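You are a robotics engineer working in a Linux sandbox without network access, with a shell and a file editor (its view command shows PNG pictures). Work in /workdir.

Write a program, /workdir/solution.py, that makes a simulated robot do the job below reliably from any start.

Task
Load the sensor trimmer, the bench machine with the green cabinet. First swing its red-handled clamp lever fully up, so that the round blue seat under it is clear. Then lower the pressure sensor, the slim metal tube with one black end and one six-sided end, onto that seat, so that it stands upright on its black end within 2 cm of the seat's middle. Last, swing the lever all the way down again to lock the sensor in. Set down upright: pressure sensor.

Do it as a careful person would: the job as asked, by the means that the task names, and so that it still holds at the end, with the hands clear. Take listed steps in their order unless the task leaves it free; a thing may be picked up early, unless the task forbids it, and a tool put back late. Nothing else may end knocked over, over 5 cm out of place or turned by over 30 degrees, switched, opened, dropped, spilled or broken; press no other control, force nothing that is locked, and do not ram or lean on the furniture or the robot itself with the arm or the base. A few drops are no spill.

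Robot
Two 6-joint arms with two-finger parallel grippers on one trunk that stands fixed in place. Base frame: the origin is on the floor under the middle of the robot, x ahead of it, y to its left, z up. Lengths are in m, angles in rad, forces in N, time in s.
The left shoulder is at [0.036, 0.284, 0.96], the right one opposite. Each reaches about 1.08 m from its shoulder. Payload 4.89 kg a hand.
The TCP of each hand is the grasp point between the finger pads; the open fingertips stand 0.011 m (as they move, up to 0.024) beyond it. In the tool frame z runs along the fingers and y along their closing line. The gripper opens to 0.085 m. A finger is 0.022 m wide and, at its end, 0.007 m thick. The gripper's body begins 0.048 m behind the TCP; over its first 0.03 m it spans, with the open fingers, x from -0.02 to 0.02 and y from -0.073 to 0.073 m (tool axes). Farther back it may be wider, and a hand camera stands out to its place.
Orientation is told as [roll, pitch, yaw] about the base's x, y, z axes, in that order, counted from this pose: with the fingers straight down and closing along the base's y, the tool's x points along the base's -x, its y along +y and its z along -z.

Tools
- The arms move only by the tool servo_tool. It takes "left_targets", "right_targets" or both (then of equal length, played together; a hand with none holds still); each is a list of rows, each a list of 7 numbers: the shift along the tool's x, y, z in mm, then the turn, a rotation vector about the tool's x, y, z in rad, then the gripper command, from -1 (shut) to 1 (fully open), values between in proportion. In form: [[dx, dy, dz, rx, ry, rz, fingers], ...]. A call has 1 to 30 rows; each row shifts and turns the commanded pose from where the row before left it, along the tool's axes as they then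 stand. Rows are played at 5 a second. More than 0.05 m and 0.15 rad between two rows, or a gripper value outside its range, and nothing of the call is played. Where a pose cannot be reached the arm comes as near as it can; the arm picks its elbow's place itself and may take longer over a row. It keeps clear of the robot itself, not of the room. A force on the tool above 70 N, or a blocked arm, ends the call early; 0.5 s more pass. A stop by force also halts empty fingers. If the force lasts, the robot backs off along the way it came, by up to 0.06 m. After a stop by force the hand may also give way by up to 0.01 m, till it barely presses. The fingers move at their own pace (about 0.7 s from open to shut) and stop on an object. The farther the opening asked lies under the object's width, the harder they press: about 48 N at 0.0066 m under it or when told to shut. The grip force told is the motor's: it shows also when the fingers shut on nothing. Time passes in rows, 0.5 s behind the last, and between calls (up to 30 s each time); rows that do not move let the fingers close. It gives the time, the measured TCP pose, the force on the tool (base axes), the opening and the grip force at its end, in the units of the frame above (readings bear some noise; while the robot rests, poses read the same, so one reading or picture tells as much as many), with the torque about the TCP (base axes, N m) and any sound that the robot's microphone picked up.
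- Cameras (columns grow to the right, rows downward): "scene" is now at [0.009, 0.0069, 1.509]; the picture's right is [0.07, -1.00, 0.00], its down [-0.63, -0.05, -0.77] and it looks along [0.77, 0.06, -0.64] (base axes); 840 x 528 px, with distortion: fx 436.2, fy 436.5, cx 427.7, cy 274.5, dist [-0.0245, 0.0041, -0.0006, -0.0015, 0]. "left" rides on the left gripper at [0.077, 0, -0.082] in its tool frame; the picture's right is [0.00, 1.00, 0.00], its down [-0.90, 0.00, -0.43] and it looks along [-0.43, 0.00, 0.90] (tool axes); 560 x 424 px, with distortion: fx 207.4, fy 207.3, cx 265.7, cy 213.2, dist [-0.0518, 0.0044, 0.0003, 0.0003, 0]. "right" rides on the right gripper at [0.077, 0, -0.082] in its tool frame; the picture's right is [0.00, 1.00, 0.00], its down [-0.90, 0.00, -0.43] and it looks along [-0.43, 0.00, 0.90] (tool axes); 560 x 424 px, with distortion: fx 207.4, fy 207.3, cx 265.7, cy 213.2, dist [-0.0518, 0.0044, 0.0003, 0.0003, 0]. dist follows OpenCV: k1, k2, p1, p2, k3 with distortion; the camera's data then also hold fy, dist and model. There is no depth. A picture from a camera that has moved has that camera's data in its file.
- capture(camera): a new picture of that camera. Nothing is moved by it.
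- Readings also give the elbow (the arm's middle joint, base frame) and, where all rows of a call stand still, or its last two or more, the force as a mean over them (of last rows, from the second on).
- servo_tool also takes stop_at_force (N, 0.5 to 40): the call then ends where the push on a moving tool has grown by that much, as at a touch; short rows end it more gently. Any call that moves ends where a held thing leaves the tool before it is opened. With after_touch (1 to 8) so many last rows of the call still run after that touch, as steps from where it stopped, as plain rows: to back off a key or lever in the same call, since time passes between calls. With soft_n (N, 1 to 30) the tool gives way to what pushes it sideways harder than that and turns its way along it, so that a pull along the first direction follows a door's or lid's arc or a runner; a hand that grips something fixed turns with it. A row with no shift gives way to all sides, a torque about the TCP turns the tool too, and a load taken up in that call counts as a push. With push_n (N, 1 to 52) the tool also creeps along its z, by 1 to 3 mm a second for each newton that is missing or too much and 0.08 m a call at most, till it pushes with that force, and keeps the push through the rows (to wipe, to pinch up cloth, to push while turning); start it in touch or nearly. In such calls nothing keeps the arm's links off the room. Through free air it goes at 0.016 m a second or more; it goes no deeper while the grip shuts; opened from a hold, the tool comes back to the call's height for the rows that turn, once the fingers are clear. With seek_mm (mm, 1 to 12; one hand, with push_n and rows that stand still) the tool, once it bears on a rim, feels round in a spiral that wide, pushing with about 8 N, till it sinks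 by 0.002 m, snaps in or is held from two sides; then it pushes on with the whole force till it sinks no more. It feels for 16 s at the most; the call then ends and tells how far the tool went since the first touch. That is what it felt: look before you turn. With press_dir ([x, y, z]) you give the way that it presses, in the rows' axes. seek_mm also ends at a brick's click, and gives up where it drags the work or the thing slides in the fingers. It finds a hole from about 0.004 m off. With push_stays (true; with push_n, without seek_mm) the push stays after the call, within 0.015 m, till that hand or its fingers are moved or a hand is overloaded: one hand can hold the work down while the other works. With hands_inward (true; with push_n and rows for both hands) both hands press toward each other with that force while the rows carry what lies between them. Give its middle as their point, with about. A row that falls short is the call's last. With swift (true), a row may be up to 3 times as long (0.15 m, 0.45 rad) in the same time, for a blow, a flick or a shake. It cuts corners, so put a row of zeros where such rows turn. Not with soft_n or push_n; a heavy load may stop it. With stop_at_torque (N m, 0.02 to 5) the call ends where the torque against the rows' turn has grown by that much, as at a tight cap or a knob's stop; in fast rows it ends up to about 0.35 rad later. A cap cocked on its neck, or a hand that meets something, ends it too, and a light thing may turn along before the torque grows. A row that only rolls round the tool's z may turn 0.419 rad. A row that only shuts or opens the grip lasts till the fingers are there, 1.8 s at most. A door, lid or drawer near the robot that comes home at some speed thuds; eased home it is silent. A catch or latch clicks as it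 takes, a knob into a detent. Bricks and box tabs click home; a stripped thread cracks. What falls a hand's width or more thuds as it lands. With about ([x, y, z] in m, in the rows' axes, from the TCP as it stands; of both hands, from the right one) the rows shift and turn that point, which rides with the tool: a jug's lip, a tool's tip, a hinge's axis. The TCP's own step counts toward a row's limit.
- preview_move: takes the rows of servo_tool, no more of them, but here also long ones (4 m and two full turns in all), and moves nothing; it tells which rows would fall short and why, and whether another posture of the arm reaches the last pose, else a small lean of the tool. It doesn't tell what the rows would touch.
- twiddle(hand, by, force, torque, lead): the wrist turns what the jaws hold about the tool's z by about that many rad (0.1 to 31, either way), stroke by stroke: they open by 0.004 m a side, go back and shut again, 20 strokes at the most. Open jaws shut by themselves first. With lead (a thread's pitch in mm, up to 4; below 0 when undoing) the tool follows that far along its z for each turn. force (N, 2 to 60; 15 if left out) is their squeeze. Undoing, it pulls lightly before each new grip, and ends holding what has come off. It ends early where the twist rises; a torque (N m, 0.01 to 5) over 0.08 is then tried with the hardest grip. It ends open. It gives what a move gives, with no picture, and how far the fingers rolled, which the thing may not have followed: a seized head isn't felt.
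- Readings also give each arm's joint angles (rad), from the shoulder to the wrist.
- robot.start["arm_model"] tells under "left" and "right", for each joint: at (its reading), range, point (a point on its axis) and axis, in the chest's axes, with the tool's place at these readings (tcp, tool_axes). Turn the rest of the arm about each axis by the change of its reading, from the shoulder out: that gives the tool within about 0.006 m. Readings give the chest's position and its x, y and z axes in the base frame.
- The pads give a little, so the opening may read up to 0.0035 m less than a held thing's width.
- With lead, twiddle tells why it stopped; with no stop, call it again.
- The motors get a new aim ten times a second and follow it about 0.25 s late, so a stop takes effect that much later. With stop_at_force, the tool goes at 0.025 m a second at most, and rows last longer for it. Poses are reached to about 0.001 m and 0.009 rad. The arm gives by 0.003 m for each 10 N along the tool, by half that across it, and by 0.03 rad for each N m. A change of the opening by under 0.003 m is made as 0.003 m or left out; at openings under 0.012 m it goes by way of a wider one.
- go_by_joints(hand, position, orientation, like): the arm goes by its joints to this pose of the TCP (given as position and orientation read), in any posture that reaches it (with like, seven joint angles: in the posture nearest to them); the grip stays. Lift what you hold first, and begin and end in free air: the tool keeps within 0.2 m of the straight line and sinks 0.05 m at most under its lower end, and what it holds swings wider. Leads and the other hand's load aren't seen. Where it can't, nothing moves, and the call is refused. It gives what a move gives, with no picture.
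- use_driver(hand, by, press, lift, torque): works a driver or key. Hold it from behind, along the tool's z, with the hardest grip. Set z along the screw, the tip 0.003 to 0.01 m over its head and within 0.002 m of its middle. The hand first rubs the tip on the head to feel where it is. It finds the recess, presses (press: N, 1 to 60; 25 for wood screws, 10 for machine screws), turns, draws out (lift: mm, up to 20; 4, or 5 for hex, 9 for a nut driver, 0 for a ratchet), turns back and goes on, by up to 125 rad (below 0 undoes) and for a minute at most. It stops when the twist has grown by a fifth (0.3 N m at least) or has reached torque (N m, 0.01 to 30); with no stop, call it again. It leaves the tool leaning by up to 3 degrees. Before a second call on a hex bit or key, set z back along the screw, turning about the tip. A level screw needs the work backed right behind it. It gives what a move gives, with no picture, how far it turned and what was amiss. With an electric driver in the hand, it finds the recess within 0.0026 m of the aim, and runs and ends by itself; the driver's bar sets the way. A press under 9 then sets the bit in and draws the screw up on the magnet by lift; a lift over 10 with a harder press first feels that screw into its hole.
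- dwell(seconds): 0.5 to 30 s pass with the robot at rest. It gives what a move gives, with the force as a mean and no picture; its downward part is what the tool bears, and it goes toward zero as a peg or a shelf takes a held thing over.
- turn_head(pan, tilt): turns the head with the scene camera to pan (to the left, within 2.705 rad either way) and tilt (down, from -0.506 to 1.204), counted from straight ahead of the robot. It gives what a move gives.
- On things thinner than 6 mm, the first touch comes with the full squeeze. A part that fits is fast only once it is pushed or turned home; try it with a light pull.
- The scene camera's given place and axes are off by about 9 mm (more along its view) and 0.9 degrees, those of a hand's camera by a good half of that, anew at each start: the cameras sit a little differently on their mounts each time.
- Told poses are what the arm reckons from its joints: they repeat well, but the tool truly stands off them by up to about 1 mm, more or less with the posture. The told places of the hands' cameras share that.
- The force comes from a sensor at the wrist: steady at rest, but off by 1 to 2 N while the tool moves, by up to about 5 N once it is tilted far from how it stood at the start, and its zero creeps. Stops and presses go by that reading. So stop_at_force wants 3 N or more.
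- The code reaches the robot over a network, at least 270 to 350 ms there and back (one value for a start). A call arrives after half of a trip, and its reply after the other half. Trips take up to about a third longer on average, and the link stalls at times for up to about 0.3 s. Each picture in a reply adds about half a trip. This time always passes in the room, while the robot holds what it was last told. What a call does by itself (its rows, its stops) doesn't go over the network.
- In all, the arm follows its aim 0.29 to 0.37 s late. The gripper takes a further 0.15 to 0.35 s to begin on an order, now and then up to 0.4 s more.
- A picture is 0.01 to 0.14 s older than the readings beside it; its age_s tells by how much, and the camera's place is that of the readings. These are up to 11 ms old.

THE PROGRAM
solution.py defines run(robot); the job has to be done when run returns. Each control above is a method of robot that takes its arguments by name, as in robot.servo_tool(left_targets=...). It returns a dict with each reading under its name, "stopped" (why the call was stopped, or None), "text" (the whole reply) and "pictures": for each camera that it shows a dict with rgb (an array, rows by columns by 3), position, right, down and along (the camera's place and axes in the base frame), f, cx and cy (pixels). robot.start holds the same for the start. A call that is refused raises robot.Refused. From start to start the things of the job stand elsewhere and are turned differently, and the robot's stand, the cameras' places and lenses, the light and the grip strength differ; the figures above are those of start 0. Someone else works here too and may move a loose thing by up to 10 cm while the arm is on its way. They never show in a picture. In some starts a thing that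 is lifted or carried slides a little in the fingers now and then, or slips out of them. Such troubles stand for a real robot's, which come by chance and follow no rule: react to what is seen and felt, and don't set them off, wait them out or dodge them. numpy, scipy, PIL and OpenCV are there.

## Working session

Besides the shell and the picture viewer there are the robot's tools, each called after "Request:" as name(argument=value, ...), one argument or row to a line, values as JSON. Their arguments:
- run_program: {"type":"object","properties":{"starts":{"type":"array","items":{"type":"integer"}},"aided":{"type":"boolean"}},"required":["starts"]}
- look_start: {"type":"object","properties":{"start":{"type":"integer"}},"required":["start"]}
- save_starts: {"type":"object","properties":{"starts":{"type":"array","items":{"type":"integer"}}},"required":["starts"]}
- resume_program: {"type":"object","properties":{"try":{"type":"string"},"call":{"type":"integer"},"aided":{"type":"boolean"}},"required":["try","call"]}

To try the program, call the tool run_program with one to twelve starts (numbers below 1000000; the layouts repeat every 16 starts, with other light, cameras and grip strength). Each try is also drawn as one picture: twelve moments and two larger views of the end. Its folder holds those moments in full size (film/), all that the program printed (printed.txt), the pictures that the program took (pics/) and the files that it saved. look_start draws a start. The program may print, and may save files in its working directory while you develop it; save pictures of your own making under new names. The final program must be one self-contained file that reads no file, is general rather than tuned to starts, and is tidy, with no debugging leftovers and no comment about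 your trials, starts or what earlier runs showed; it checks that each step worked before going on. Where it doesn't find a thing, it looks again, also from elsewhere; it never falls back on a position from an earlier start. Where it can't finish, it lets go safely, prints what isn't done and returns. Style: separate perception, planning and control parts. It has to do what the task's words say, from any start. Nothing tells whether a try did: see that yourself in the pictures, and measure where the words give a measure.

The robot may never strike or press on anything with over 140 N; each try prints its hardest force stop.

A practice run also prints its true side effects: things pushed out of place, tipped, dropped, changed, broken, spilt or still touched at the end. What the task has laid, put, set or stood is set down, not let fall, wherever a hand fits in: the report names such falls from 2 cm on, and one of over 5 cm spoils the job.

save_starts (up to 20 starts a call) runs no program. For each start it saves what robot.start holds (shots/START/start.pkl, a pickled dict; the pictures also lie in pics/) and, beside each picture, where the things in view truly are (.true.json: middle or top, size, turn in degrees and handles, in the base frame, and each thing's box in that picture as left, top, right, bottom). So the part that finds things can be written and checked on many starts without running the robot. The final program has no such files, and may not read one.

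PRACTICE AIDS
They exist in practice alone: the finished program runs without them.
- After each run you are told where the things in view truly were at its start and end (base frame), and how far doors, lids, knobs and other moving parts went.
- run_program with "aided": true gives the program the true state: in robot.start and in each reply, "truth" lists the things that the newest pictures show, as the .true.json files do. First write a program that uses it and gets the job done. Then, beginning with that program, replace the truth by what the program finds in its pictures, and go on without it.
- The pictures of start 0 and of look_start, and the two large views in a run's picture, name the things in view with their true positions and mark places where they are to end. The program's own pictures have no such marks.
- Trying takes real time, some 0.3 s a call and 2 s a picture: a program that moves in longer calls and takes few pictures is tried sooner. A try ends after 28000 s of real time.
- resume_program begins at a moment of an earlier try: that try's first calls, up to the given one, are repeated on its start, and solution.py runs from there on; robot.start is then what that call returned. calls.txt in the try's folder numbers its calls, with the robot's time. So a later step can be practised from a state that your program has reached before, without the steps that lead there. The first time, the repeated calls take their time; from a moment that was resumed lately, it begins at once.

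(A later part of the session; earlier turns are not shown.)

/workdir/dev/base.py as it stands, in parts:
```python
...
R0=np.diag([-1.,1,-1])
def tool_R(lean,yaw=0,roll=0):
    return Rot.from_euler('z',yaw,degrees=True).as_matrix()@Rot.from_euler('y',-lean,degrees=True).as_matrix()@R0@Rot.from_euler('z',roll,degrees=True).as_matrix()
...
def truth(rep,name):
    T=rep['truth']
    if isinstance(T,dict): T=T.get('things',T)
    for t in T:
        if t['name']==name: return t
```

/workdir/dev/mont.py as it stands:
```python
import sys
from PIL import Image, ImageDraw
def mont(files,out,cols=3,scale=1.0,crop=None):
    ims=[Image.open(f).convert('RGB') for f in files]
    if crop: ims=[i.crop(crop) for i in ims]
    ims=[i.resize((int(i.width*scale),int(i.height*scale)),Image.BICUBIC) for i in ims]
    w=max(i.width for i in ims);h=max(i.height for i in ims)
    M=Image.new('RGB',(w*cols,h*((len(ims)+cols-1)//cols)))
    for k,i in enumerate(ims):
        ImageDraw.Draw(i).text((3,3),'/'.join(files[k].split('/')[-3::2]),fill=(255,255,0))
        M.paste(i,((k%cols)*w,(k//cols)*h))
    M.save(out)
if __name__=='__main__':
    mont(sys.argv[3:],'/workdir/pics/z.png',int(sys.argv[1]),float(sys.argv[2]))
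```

```bash
cd /workdir; head -32 runs/004_start0/printed.txt; head -c 900 runs/004_start0/calls.txt; python3 dev/mont.py 3 1 $(ls runs/004_start0/pics/*right.png | grep -v 000_)
```

```text
right at [ 0.6982 -0.0343  1.0025] err [-0.5 -0.3  0.1] 0.2 F [1.0, 0.1, -0.4] T [-0.07, 0.09, -0.06] gap 0.0551 0.0 None []
right at [ 0.761  -0.0342  0.9511] err [ 1.  -0.2  0.1] 0.3 F [-0.3, 1.1, -0.8] T [-0.15, -0.04, -0.17] gap 0.0551 0.0 None []
grip 0.0215 48.2 [-0.8, 0.3, -0.1] None
right at [ 0.7635 -0.0339  0.9767] err [ 0.9  0.1 -1.8] 0.24 F [2.9, 2.7, -7.5] T [-0.19, 0.22, -0.36] gap 0.0215 48.3 None []
   lever 11.4 []
right at [ 0.7699 -0.0339  0.9997] err [-0.6  0.1 -5.2] 3.59 F [0.7, 2.2, -21.5] T [-0.17, 2.1, -0.14] gap 0.0221 48.3 None []
   lever 20.9 []
right at [ 0.7852 -0.034   1.0376] err [2.  0.  8.2] 4.09 F [9.2, 3.8, -13.4] T [-0.13, 0.13, -0.16] gap 0.0221 47.9 None []
   lever 33.5 []
right at [ 0.7956 -0.034   1.0507] err [-4.8  0.  -0.3] 0.64 F [-1.6, 0.4, -5.6] T [-0.31, 0.21, -0.44] gap 0.0221 47.9 None []
   lever 40.2 []
grip 0.0551 0.2 [0.2, 0.6, -0.7] None
   lever 40.3 []
   lever 40.3 []
grip 0.0221 47.4 [0.1, 1.5, -0.5] None
   lever 40.3 []
right at [ 0.8183 -0.0338  1.0713] err [-3.1  0.2  2.3] 0.39 F [-9.0, 0.5, 2.1] T [-0.16, 0.23, -0.1] gap 0.0221 48.4 None []
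   lever 54.1 []
right at [ 0.8448 -0.0337  1.0857] err [-0.6  0.3  3.1] 0.46 F [-8.3, -0.4, 6.1] T [-0.16, 0.2, -0.16] gap 0.0221 47.5 None []
   lever 67.9 []
right at [ 0.8725 -0.034   1.0931] err [0.9 0.  1.8] 0.27 F [-6.4, 1.6, 9.9] T [-0.21, 0.19, -0.16] gap 0.0221 47.6 None []
   lever 80.9 []
right at [ 0.8887 -0.0338  1.0946] err [-10.3   0.2  -0.3] 0.91 F [-38.3, -6.1, 5.7] T [-0.15, 0.64, -0.24] gap 0.0221 47.7 None []
   lever 88.0 []
right at [ 0.9094 -0.0337  1.0935] err [ 0.4  0.3 -1.4] 0.55 F [-37.9, -5.8, 1.0] T [-0.13, 0.16, -0.1] gap 0.0215 46.6 None []
   lever 88.0 []
grip 0.0554 0.0 [0.2, 0.8, -0.9] None
   lever 88.0 []
right at [ 0.8496 -0.0348  1.1403] err [11.9 -0.8 -6. ] 0.74 F [0.4, 1.0, -0.9] T [-0.14, 0.0, -0.15] gap 0.0554 0.0 None []
   lever 88.0 []
right at [ 0.8987 -0.0331  1.095 ] err [-0.3  0.9  0.1] 0.24 F [0.6, 0.7, -0.1] T [-0.11, 0.1, -0.11] gap 0.0554 0.0 None []
grip 0.0215 47.6 [0.5, -2.4, -0.5] None
1 2.9 s servo_tool
2 3.2 s capture
3 5.6 s servo_tool
4 7.5 s servo_tool
5 7.9 s capture
6 9.9 s servo_tool
7 11.7 s servo_tool
8 13.6 s servo_tool
9 15.3 s servo_tool
10 18.0 s servo_tool
11 20.8 s dwell
12 23.3 s servo_tool
13 25.1 s servo_tool
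14 26.9 s servo_tool
15 28.8 s servo_tool
16 30.6 s servo_tool
17 31.0 s capture
18 33.0 s servo_tool
19 35.7 s servo_tool
20 37.4 s servo_tool
21 37.7 s capture
22 38.2 s capture
23 40.3 s servo_tool
24 42.3 s servo_tool
25 44.1 s servo_tool
26 46.0 s servo_tool
27 47.9 s servo_tool
28 49.7 s servo_tool
29 51.6 s servo_tool
30 53.4 s servo_tool
31 55.2 s servo_tool
32 57.0 s servo_tool
33 58.9 s servo_tool
34 59.2 s capture
35 62.4 s servo_tool
36 64.0 s servo_tool
```

View /workdir/pics/z.png

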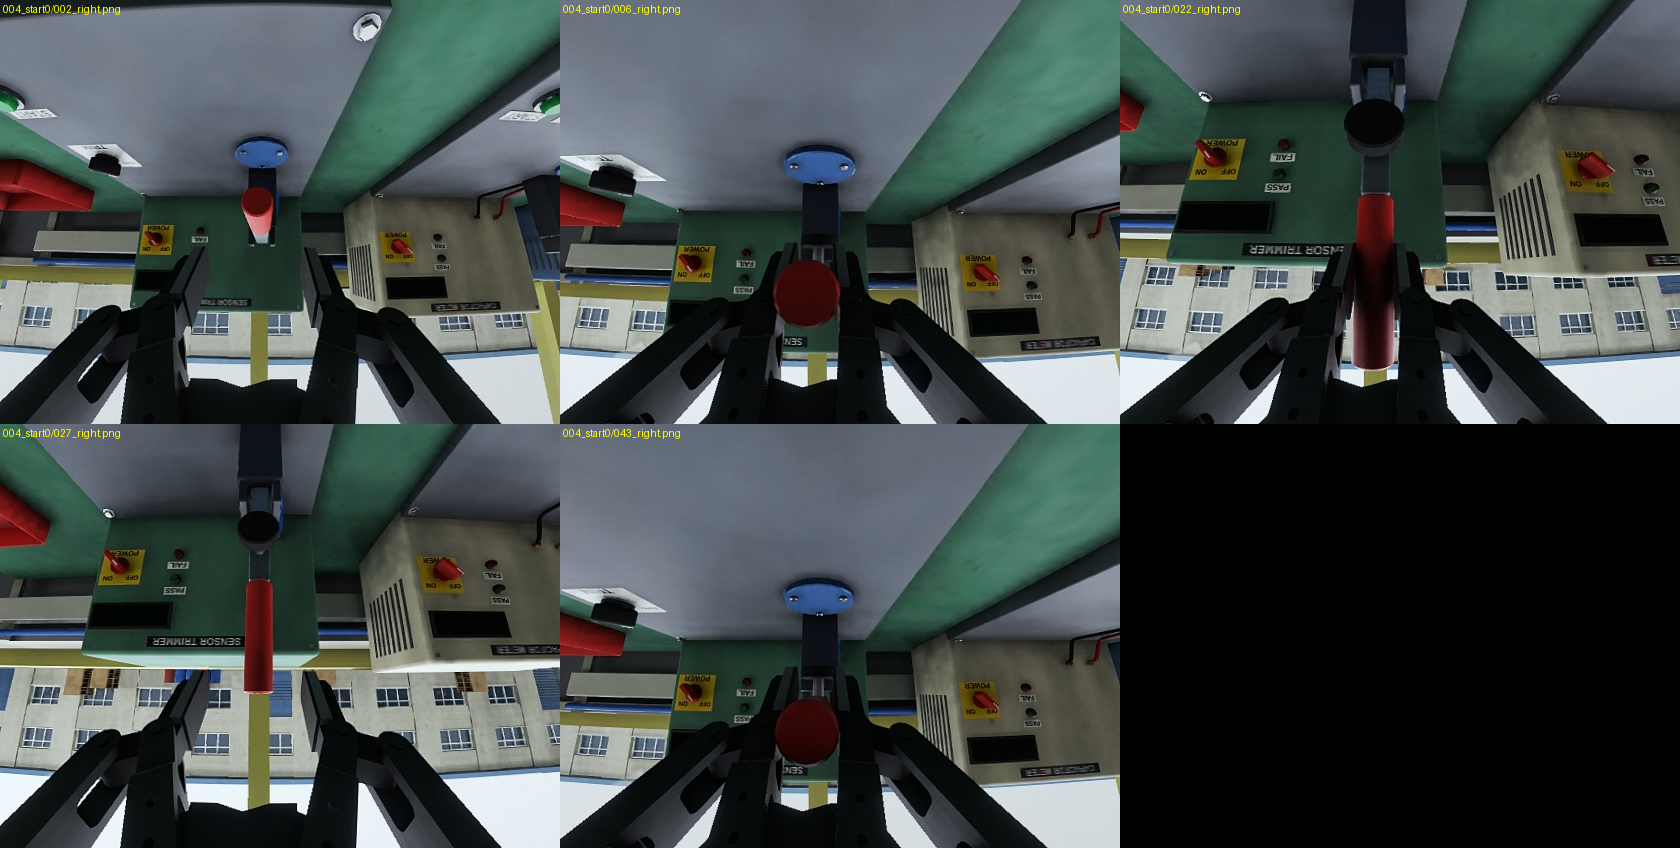

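```bash
cd /workdir/dev; cat > aided1.py <<'EOF'
class Arm:
    def __init__(s,robot,h):
        s.r=robot;s.h=h;s.last=robot.start;s.g=1.;s.sync()
    def pose(s):
        return np.array(s.last[s.h+'_position']),Rot.from_euler('xyz',s.last[s.h+'_orientation']).as_matrix()@R0
    def sync(s): s.p,s.R=s.pose()
    @property
    def F(s): return np.array(s.last[s.h+'_wrist_force'])
    def go(s,poses,g=None,step=0.04,turn=0.12,**kw):
        if g is not None:s.g=g
        rows=[];p,R=s.p,s.R
        for q,Q in poses:
            rv=Rot.from_matrix(R.T@Q).as_rotvec()
            n=max(1,int(np.ceil(max(np.linalg.norm(q-p)/step,np.linalg.norm(rv)/turn))))
            d=(q-p)/n; dR=Rot.from_rotvec(rv/n).as_matrix()
            for i in range(n):
                rows.append([*map(float,R.T@d*1000),*map(float,rv/n),float(s.g)]); R=R@dR
            p=q
        s.p,s.R=p,R
        for i in range(0,len(rows),30):
            s.last=s.r.servo_tool(**{s.h+'_targets':rows[i:i+30]},**kw)
            if s.last['stopped']: s.sync(); break
    def grip(s,g): s.go([(s.p,s.R)],g=g)
    def log(s,tag):
        p,R=s.pose();L=truth(s.last,'sensor trimmer clamp lever');S=truth(s.last,'pressure sensor')
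        print(tag,'t',s.last['clock'],'err',np.round((p-s.p)*1000,1),round(np.degrees(Rot.from_matrix(R.T@s.R).magnitude()),1),'F',s.F,'gap',s.last[s.h+'_finger_gap'],s.last[s.h+'_grasp_force'],s.last['stopped'] or '',s.last.get('heard',''),'| lever',L and L['now'],'| S',S and (S['centre'],np.round((S['centre']-p)*1000),S['tilt']))
def run(robot):
    L=truth(robot.start,'sensor trimmer clamp lever'); P=np.array(L['pivot']); N=P-[0.064,0,0.101]
    h='right' if P[1]<0.03 else 'left'; a=Arm(robot,h)
    o=Arm(robot,'left' if h=='right' else 'right'); o.go([(np.array([0.4,0.45 if h=='right' else -0.45,1.22]),o.R)])
    H=lambda t,r=0.152: P+r*np.array([-np.cos(np.radians(t)),0,np.sin(np.radians(t))])
    def arc(t0,t1,k,**kw):
        a.go([(H(t),tool_R(k-t)) for t in np.linspace(t0,t1,int(abs(t1-t0)/3)+2)[1:]],**kw)
    R=tool_R(50)
    a.go([(H(0)-R[:,2]*0.08,R)],g=0.); a.go([(H(0),R)],step=0.015); a.grip(-1); a.log('grip')
    for t in range(0,6): arc(t,t+1,50); a.log('open%d'%(t+1))
    arc(6,30,50); a.log('30'); a.grip(-0.1); a.go([(H(30),tool_R(70))]); a.grip(-1); a.log('regrip')
    arc(30,60,100); a.log('60'); a.grip(-0.1); a.go([(H(60),tool_R(80))]); a.grip(-1); a.log('regrip')
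    arc(60,86,140); a.log('86'); arc(86,90,140); a.log('90'); arc(90,88,140); a.grip(0.3); a.log('rel')
    a.go([(a.p-a.R[:,2]*0.08,a.R)]); robot.capture(camera='scene'); robot.capture(camera=h);a.log('back')
    S=np.array(truth(robot.start,'pressure sensor')['centre']); R=tool_R(35)
    for d in (0.2,0.12,0.07,0.07):
        G=S+[0,0,0.012]; a.go([(G-R[:,2]*d,R)],g=0.6); robot.capture(camera=h); a.log('near%.2f'%d)
        S=np.array(truth(a.last,'pressure sensor')['centre'])
    G=S+[0,0,0.012]; a.go([(G,R)],step=0.015); a.log('at'); a.grip(-1); a.log('grip'); robot.capture(camera=h)
    a.go([(G+[0,0,0.02],R)],step=0.01); a.log('lift')
    a.go([(G+[0,0,0.06],R)],step=0.01); a.log('lift'); robot.capture(camera=h)
    T=N+[0,0,0.045+0.03]; A=a.p.copy()
    for k in (0.25,0.5,0.75,1): a.go([(A+(T-A)*k,R)],step=0.02); a.log('carry')
    robot.capture(camera=h)
    a.go([(T-[0,0,0.04],R)],step=0.003,stop_at_force=5); a.log('down'); robot.capture(camera=h)
    a.grip(0.3); a.log('rel'); a.go([(a.p-a.R[:,2]*0.08,a.R)],step=0.015); robot.capture(camera=h); a.log('back')
    R=tool_R(52); a.go([(H(88)-R[:,2]*0.08,R)],g=0.); a.go([(H(88),R)],step=0.015); a.grip(-1)
    arc(88,60,140); a.log('60'); a.grip(-0.1); a.go([(H(60),tool_R(40))]); a.grip(-1)
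    arc(60,30,100); a.log('30'); a.grip(-0.1); a.go([(H(30),tool_R(20))]); a.grip(-1)
    arc(30,4,50); a.log('4')
    for t in range(4,-9,-1):
        a.go([(H(t-1),tool_R(50))]); a.log('close%d'%(t-1))
        if 'click' in a.last['text'] or a.F[2]>50: break
    a.go([(H(0),tool_R(50))]); a.grip(0.); a.go([(a.p-a.R[:,2]*0.08,a.R)]); robot.capture(camera=h); a.log('end')
EOF
cat base.py aided1.py > ../solution.py
```

```text
(no output)
```

Request:
run_program(
  starts=[0],
  aided=true,
)

```text
start 0: the program ran to its end; ended at 128 s after 75 calls; force stops 0; side effects: none; picture: runs/005_start0/film.png
truly, at the start (base frame, m): sensor trimmer clamp lever middle [0.816, -0.034, 0.947], turned to -0.0 degrees (shut 0.0, open 88.0); pressure sensor middle [0.583, 0.172, 0.853], turned -113.0 degrees; sensor trimmer nest top [0.84, -0.034, 0.85], turned 0.0 degrees; motor capacitor middle [0.552, 0.38, 0.86], turned -90.0 degrees; capacitor meter start button middle [0.73, 0.245, 0.849], slid to -0.0 (shut 0.0, open 0.005); capacitor meter discharge button middle [0.73, 0.31, 0.849], slid to -0.0 (shut 0.0, open 0.005); motor capacitor middle [0.552, 0.45, 0.86], turned -90.0 degrees
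truly, at the end (base frame, m): sensor trimmer clamp lever middle [0.816, -0.034, 0.948], turned to 0.2 degrees (shut 0.0, open 88.0); pressure sensor middle [0.84, -0.035, 0.883], turned -114.0 degrees; sensor trimmer nest top [0.84, -0.034, 0.85], turned 0.0 degrees; sensor trimmer start button middle [0.73, -0.275, 0.849], slid to -0.0 (shut 0.0, open 0.005); sensor trimmer trim switch middle [0.85, -0.26, 0.856], turned to 0.0 degrees (shut 0.0, open 90.0); capacitor meter start button middle [0.73, 0.245, 0.849], slid to -0.0 (shut 0.0, open 0.005); capacitor meter discharge button middle [0.73, 0.31, 0.849], slid to -0.0 (shut 0.0, open 0.005); motor capacitor middle [0.552, 0.45, 0.86], turned -90.0 degrees; motor capacitor middle [0.552, 0.38, 0.86], turned -90.0 degrees; sensor trimmer power switch middle [1.016, -0.265, 0.941], turned to -0.0 degrees (shut 0.0, open 90.0); capacitor meter power switch middle [1.016, 0.255, 0.955], turned to -0.0 degrees (shut 0.0, open 90.0)
truly, parts that move: sensor trimmer clamp lever turns from 0 (shut) to 88 (open) degrees: -0 at the start, -0 to 88 on the way, 0.2 at the end; capacitor meter start button slides from 0 (shut) to 5 (open) mm: -0 at the start, -0 to -0 on the way, -0 at the end; capacitor meter discharge button slides from 0 (shut) to 5 (open) mm: -0 at the start, -0 to -0 on the way, -0 at the end; sensor trimmer start button slides from 0 (shut) to 5 (open) mm: -0 at the start, -0 to -0 on the way, -0 at the end; sensor trimmer trim switch turns from 0 (shut) to 90 (open) degrees: 0 at the start, 0 to 0 on the way, 0 at the end; sensor trimmer power switch turns from 0 (shut) to 90 (open) degrees: -0 at the start, -0 to -0 on the way, -0 at the end; capacitor meter power switch turns from 0 (shut) to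 90 (open) degrees: -0 at the start, -0 to -0 on the way, -0 at the end; electrical bench capacitors drawer slides from 0 (shut) to 363 (open) mm: 0 at the start, 0 to 0 on the way, 0 at the end
 was asked; the commanded pose now lies on the row's line, as far along as the tool got  | lever 86.7 | S ([0.84, -0.035, 0.883], array([  1.,  -0., -12.]), 0)
rel t 79.3 err [ 0.   0.  -0.1] 0.0 F [0.5 0.3 0. ] gap 0.0554 0.0   | lever 86.7 | S ([0.84, -0.035, 0.883], array([  1.,  -0., -12.]), 0)
back t 81.5 err [-0.5 -0.3 -0.4] 0.0 F [ 0.8  0.2 -0.6] gap 0.0554 0.0   | lever 86.7 | S ([0.84, -0.035, 0.883], array([ 47.,  -0., -78.]), 0)
60 t 91.8 err [0.2 0.1 0.1] 0.3 F [ 2.8  2.5 -1.9] gap 0.0215 47.2   | lever 59.2 | S ([0.84, -0.035, 0.883], array([  12.,   -1., -200.]), 0)
30 t 100.8 err [-0.5 -0.1  0.8] 0.1 F [1.9 1.  0.9] gap 0.0221 48.4   | lever 29.5 | S ([0.84, -0.035, 0.883], array([  68.,   -1., -145.]), 0)
4 t 109.7 err [-1.1 -0.1 -0.4] 0.6 F [-1.4  0.7 -0.4] gap 0.0215 47.8   | lever 3.2 | S ([0.84, -0.035, 0.883], array([ 89.,  -1., -78.]), 0)
close3 t 111.0 err [-1.3 -0.1 -0.5] 0.6 F [-2.2  0.2 -0.8] gap 0.0215 47.6   | lever 2.4 | S ([0.84, -0.035, 0.883], array([ 89.,  -1., -76.]), 0)
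close2 t 112.2 err [-1.2 -0.1  2.1] 0.3 F [-2.5  0.6  1.9] gap 0.0215 47.8   | lever 2.4 | S ([0.84, -0.035, 0.883], array([ 89.,  -1., -75.]), 0)
close1 t 113.5 err [-1.   0.2  4.3] 0.4 F [-2.  -0.2  6.9] gap 0.0215 47.8   | lever 2.2 | S ([0.84, -0.035, 0.883], array([ 89.,  -1., -75.]), 0)
close0 t 114.7 err [-1.   0.2  6.7] 0.6 F [-2.5 -0.3 10.5] gap 0.0215 48.0   | lever 2.1 | S ([0.84, -0.035, 0.883], array([ 89.,  -1., -75.]), 0)
close-1 t 115.9 err [-1.  -0.1  9. ] 0.9 F [-2.  -0.9 14.1] gap 0.0215 47.8   | lever 2.0 | S ([0.84, -0.035, 0.883], array([ 89.,  -1., -74.]), 0)
close-2 t 117.3 err [-1.1 -0.1 11.2] 1.2 F [-2.6 -1.5 19.4] gap 0.0215 48.2   | lever 1.9 | S ([0.84, -0.035, 0.883], array([ 89.,  -1., -74.]), 0)
close-3 t 118.5 err [-1.2  0.  13.5] 1.4 F [-2.5 -1.5 22.6] gap 0.0215 47.4   | lever 1.8 | S ([0.84, -0.035, 0.883], array([ 89.,  -1., -74.]), 0)
close-4 t 119.7 err [-1.4  0.  15.8] 1.6 F [-2.2 -1.8 25.7] gap 0.0215 47.7   | lever 1.7 | S ([0.84, -0.035, 0.883], array([ 89.,  -1., -73.]), 0)
close-5 t 121.0 err [-1.7  0.1 16.1] 2.2 F [-2.7 -1.7 27. ] gap 0.0215 47.4   | lever 0.8 | S ([0.84, -0.035, 0.883], array([ 89.,  -1., -71.]), 0)
close-6 t 122.2 err [-2.   0.  17.7] 2.3 F [-2.5 -2.2 29.4] gap 0.0215 47.9  click | lever 0.4 | S ([0.84, -0.035, 0.883], array([ 89.,  -1., -70.]), 0)
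end t 127.0 err [-0.9 -0.1 -0.3] 0.3 F [-0.2  0.3 -1.4] gap 0.0429 0.1   | lever 0.2 | S ([0.84, -0.035, 0.883], array([ 150.,   -1., -119.]), 0)
```

```bash
cd /workdir; sed -e 's/array//g; s/  */ /g' $(ls -d runs/*|tail -1)/printed.txt | cut -c1-190
```

```text
grip t 10.0 err [-0.6 0. 0. ] 0.3 F [-1.2 0.6 -0.2] gap 0.0215 47.5 | lever 0.0 | S ([0.583, 0.172, 0.853], ([-168., 206., -98.]), 0)
open1 t 11.2 err [-0.6 0. -2.4] 0.3 F [-0.9 0.7 -5.8] gap 0.0215 47.8 | lever 0.0 | S ([0.583, 0.172, 0.853], ([-168., 206., -98.]), 0)
open2 t 12.5 err [-0.5 0.3 -4.5] 0.1 F [ -3.2 0.8 -10.8] gap 0.0215 47.9 | lever 0.1 | S ([0.583, 0.172, 0.853], ([-169., 206., -99.]), 0)
open3 t 13.7 err [-0.6 0.3 -6.8] 0.2 F [ -3.2 1.4 -17.1] gap 0.0215 47.4 | lever 0.1 | S ([0.583, 0.172, 0.853], ([-169., 206., -99.]), 0)
open4 t 15.0 err [-1. -0.1 -9.1] 0.4 F [ -4.1 3.2 -20.3] gap 0.0215 47.6 | lever 0.1 | S ([0.583, 0.172, 0.853], ([-168., 206., -100.]), 0)
open5 t 16.2 err [ -1.1 0. -11.2] 1.0 F [ -5.8 1.4 -23.6] gap 0.0215 47.7 | lever 0.1 | S ([0.583, 0.172, 0.853], ([-168., 206., -100.]), 0)
open6 t 17.4 err [ -1.2 0.1 -13.5] 1.2 F [ -5.7 1.4 -26.9] gap 0.0215 47.5 | lever 0.1 | S ([0.583, 0.172, 0.853], ([-169., 206., -100.]), 0)
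30 t 20.4 err [-1.2 0.1 -0.7] 0.5 F [-2.7 2.6 -4.6] gap 0.0215 47.6 | lever 29.1 | S ([0.583, 0.172, 0.853], ([-188., 206., -173.]), 0)
regrip t 27.3 err [-0.6 0. -0.6] 0.2 F [ 0.8 3.6 -1.5] gap 0.0221 48.0 | lever 29.3 | S ([0.583, 0.172, 0.853], ([-189., 206., -173.]), 0)
60 t 30.6 err [-2.1 0.1 -0.9] 0.7 F [-3.5 3. -2.1] gap 0.0221 47.9 | lever 58.6 | S ([0.583, 0.172, 0.853], ([-243., 206., -229.]), 0)
regrip t 37.0 err [-0.9 0.1 -0.8] 0.1 F [-0.4 3. -1.8] gap 0.0215 47.9 | lever 58.6 | S ([0.583, 0.172, 0.853], ([-244., 206., -229.]), 0)
86 t 39.9 err [-1.5 0.2 -0.4] 0.3 F [-2. 3.9 -0.5] gap 0.0215 47.7 | lever 84.5 | S ([0.583, 0.172, 0.853], ([-309., 206., -249.]), 0)
90 t 41.3 err [-2.9 0.1 -0.1] 0.2 F [-3.9 2. -0.7] gap 0.0215 47.5 | lever 88.0 | S ([0.583, 0.172, 0.853], ([-318., 206., -250.]), 0)
rel t 44.4 err [-1. -1. -0.3] 0.1 F [ 0.4 1. -1.2] gap 0.0554 0.1 | lever 86.7 | S ([0.583, 0.172, 0.853], ([-315., 207., -250.]), 0)
back t 46.1 err [-0.7 -0.3 -0.3] 0.2 F [ 0.6 0.5 -0.8] gap 0.0554 0.1 | lever 86.7 | S ([0.583, 0.172, 0.853], ([-252., 206., -299.]), 0)
near0.20 t 50.3 err [-1. -0.7 0.1] 0.1 F [ 0.6 0.6 -0.3] gap 0.0677 0.0 | lever 86.7 | S ([0.583, 0.172, 0.853], ([ 116., 1., -176.]), 0)
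near0.12 t 52.4 err [-0.9 -0.6 0.3] 0.2 F [0.5 0.2 0. ] gap 0.0677 0.0 | lever 86.7 | S ([0.583, 0.172, 0.853], ([ 70., 1., -111.]), 0)
near0.07 t 54.2 err [-0.7 -0.7 0.8] 0.2 F [ 0.6 0.6 -0.4] gap 0.0677 0.0 | lever 86.7 | S ([0.583, 0.172, 0.853], ([ 41., 1., -70.]), 0)
near0.07 t 55.9 err [-0.9 -0.6 0.4] 0.2 F [ 0.6 0.9 -0.3] gap 0.0677 0.1 | lever 86.7 | S ([0.583, 0.172, 0.853], ([ 41., 1., -70.]), 0)
at t 58.4 err [-0.8 -0.6 0.6] 0.2 F [ 0.3 0.1 -0.4] gap 0.0677 0.1 | lever 86.7 | S ([0.583, 0.172, 0.853], ([ 1., 1., -13.]), 0)
grip t 60.4 err [-0.9 -0.7 0.5] 0.2 F [ 0.4 -0.3 -0.4] gap 0.0241 48.1 | lever 86.7 | S ([0.583, 0.171, 0.853], ([ 1., -0., -13.]), 0)
lift t 62.5 err [-1. -1. 0.3] 0.2 F [ 0.3 0.2 -1.1] gap 0.0241 47.2 | lever 86.7 | S ([0.583, 0.171, 0.873], ([ 1., 0., -12.]), 0)
lift t 64.5 err [-0.9 -0.8 0.1] 0.2 F [ 0.2 0.5 -1. ] gap 0.0241 47.8 | lever 86.7 | S ([0.583, 0.171, 0.913], ([ 1., -0., -12.]), 0)
carry t 67.0 err [-1.1 -0.2 -0.3] 0.2 F [ 0.6 0.5 -1. ] gap 0.0241 47.5 | lever 86.7 | S ([0.647, 0.12, 0.912], ([ 1., -0., -13.]), 0)
carry t 69.0 err [-1.6 -0.8 -0.5] 0.2 F [ 0.2 0. -0.8] gap 0.0241 47.8 | lever 86.7 | S ([0.711, 0.068, 0.912], ([ 1., -0., -12.]), 0)
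carry t 71.1 err [-1.3 -0.6 -0.8] 0.2 F [ 0.4 0.6 -1. ] gap 0.0241 48.4 | lever 86.7 | S ([0.775, 0.017, 0.912], ([ 1., 0., -12.]), 0)
carry t 73.1 err [-1.1 -0.8 -1.4] 0.2 F [ 0.4 0.7 -1.4] gap 0.0241 47.4 | lever 86.7 | S ([0.84, -0.035, 0.911], ([ 1., -0., -13.]), 0)
down t 77.1 err [0. 0. 0.] 0.0 F [0.9 0.5 1.1] gap 0.0241 47.7 stopped in row 13 (right hand): the force on the tool changed by as much as was asked; the commanded pose now lies on the row's
rel t 79.3 err [ 0. 0. -0.1] 0.0 F [0.5 0.3 0. ] gap 0.0554 0.0 | lever 86.7 | S ([0.84, -0.035, 0.883], ([ 1., -0., -12.]), 0)
back t 81.5 err [-0.5 -0.3 -0.4] 0.0 F [ 0.8 0.2 -0.6] gap 0.0554 0.0 | lever 86.7 | S ([0.84, -0.035, 0.883], ([ 47., -0., -78.]), 0)
60 t 91.8 err [0.2 0.1 0.1] 0.3 F [ 2.8 2.5 -1.9] gap 0.0215 47.2 | lever 59.2 | S ([0.84, -0.035, 0.883], ([ 12., -1., -200.]), 0)
30 t 100.8 err [-0.5 -0.1 0.8] 0.1 F [1.9 1. 0.9] gap 0.0221 48.4 | lever 29.5 | S ([0.84, -0.035, 0.883], ([ 68., -1., -145.]), 0)
4 t 109.7 err [-1.1 -0.1 -0.4] 0.6 F [-1.4 0.7 -0.4] gap 0.0215 47.8 | lever 3.2 | S ([0.84, -0.035, 0.883], ([ 89., -1., -78.]), 0)
close3 t 111.0 err [-1.3 -0.1 -0.5] 0.6 F [-2.2 0.2 -0.8] gap 0.0215 47.6 | lever 2.4 | S ([0.84, -0.035, 0.883], ([ 89., -1., -76.]), 0)
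close2 t 112.2 err [-1.2 -0.1 2.1] 0.3 F [-2.5 0.6 1.9] gap 0.0215 47.8 | lever 2.4 | S ([0.84, -0.035, 0.883], ([ 89., -1., -75.]), 0)
close1 t 113.5 err [-1. 0.2 4.3] 0.4 F [-2. -0.2 6.9] gap 0.0215 47.8 | lever 2.2 | S ([0.84, -0.035, 0.883], ([ 89., -1., -75.]), 0)
close0 t 114.7 err [-1. 0.2 6.7] 0.6 F [-2.5 -0.3 10.5] gap 0.0215 48.0 | lever 2.1 | S ([0.84, -0.035, 0.883], ([ 89., -1., -75.]), 0)
close-1 t 115.9 err [-1. -0.1 9. ] 0.9 F [-2. -0.9 14.1] gap 0.0215 47.8 | lever 2.0 | S ([0.84, -0.035, 0.883], ([ 89., -1., -74.]), 0)
close-2 t 117.3 err [-1.1 -0.1 11.2] 1.2 F [-2.6 -1.5 19.4] gap 0.0215 48.2 | lever 1.9 | S ([0.84, -0.035, 0.883], ([ 89., -1., -74.]), 0)
close-3 t 118.5 err [-1.2 0. 13.5] 1.4 F [-2.5 -1.5 22.6] gap 0.0215 47.4 | lever 1.8 | S ([0.84, -0.035, 0.883], ([ 89., -1., -74.]), 0)
close-4 t 119.7 err [-1.4 0. 15.8] 1.6 F [-2.2 -1.8 25.7] gap 0.0215 47.7 | lever 1.7 | S ([0.84, -0.035, 0.883], ([ 89., -1., -73.]), 0)
close-5 t 121.0 err [-1.7 0.1 16.1] 2.2 F [-2.7 -1.7 27. ] gap 0.0215 47.4 | lever 0.8 | S ([0.84, -0.035, 0.883], ([ 89., -1., -71.]), 0)
close-6 t 122.2 err [-2. 0. 17.7] 2.3 F [-2.5 -2.2 29.4] gap 0.0215 47.9 click | lever 0.4 | S ([0.84, -0.035, 0.883], ([ 89., -1., -70.]), 0)
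end t 127.0 err [-0.9 -0.1 -0.3] 0.3 F [-0.2 0.3 -1.4] gap 0.0429 0.1 | lever 0.2 | S ([0.84, -0.035, 0.883], ([ 150., -1., -119.]), 0)
```

```bash
cd /workdir/dev; python3 - <<'EOF'
s=open('aided1.py').read()
s=s.replace("print(tag,'t'","print(tag,file=LOG,end=' ');LOG.flush();_p('t'")
s="LOG=open('log.txt','w')\ndef _p(*a): print(*a,file=LOG);LOG.flush()\n"+s
s=s.replace("    for t in range(0,6): arc(t,t+1,50); a.log('open%d'%(t+1))\n    arc(6,30,50)","    for t in range(0,12,2): arc(t,t+2,50); a.log('open%d'%(t+2))\n    arc(12,30,50)")
s=s.replace("arc(86,90,140); a.log('90'); arc(90,88,140);","arc(86,92,140); a.log('92');")
s=s.replace("range(4,-9,-1)","range(4,-14,-1)")
s=s.replace("    a.go([(H(0),tool_R(50))]); a.grip(0.)","    a.go([(H(-1),tool_R(50))]); a.grip(0.)")
s=s.replace("robot.capture(camera='scene'); robot.capture(camera=h);a.log('back')","robot.capture(camera=h);a.log('back')")
s=s.replace("        S=np.array(truth(a.last,'pressure sensor')['centre'])","        S=np.array((truth(a.last,'pressure sensor') or {'centre':S})['centre'])")
open('aided2.py','w').write(s)
EOF
cat base.py aided2.py > ../solution.py
```

```text
(no output)
```

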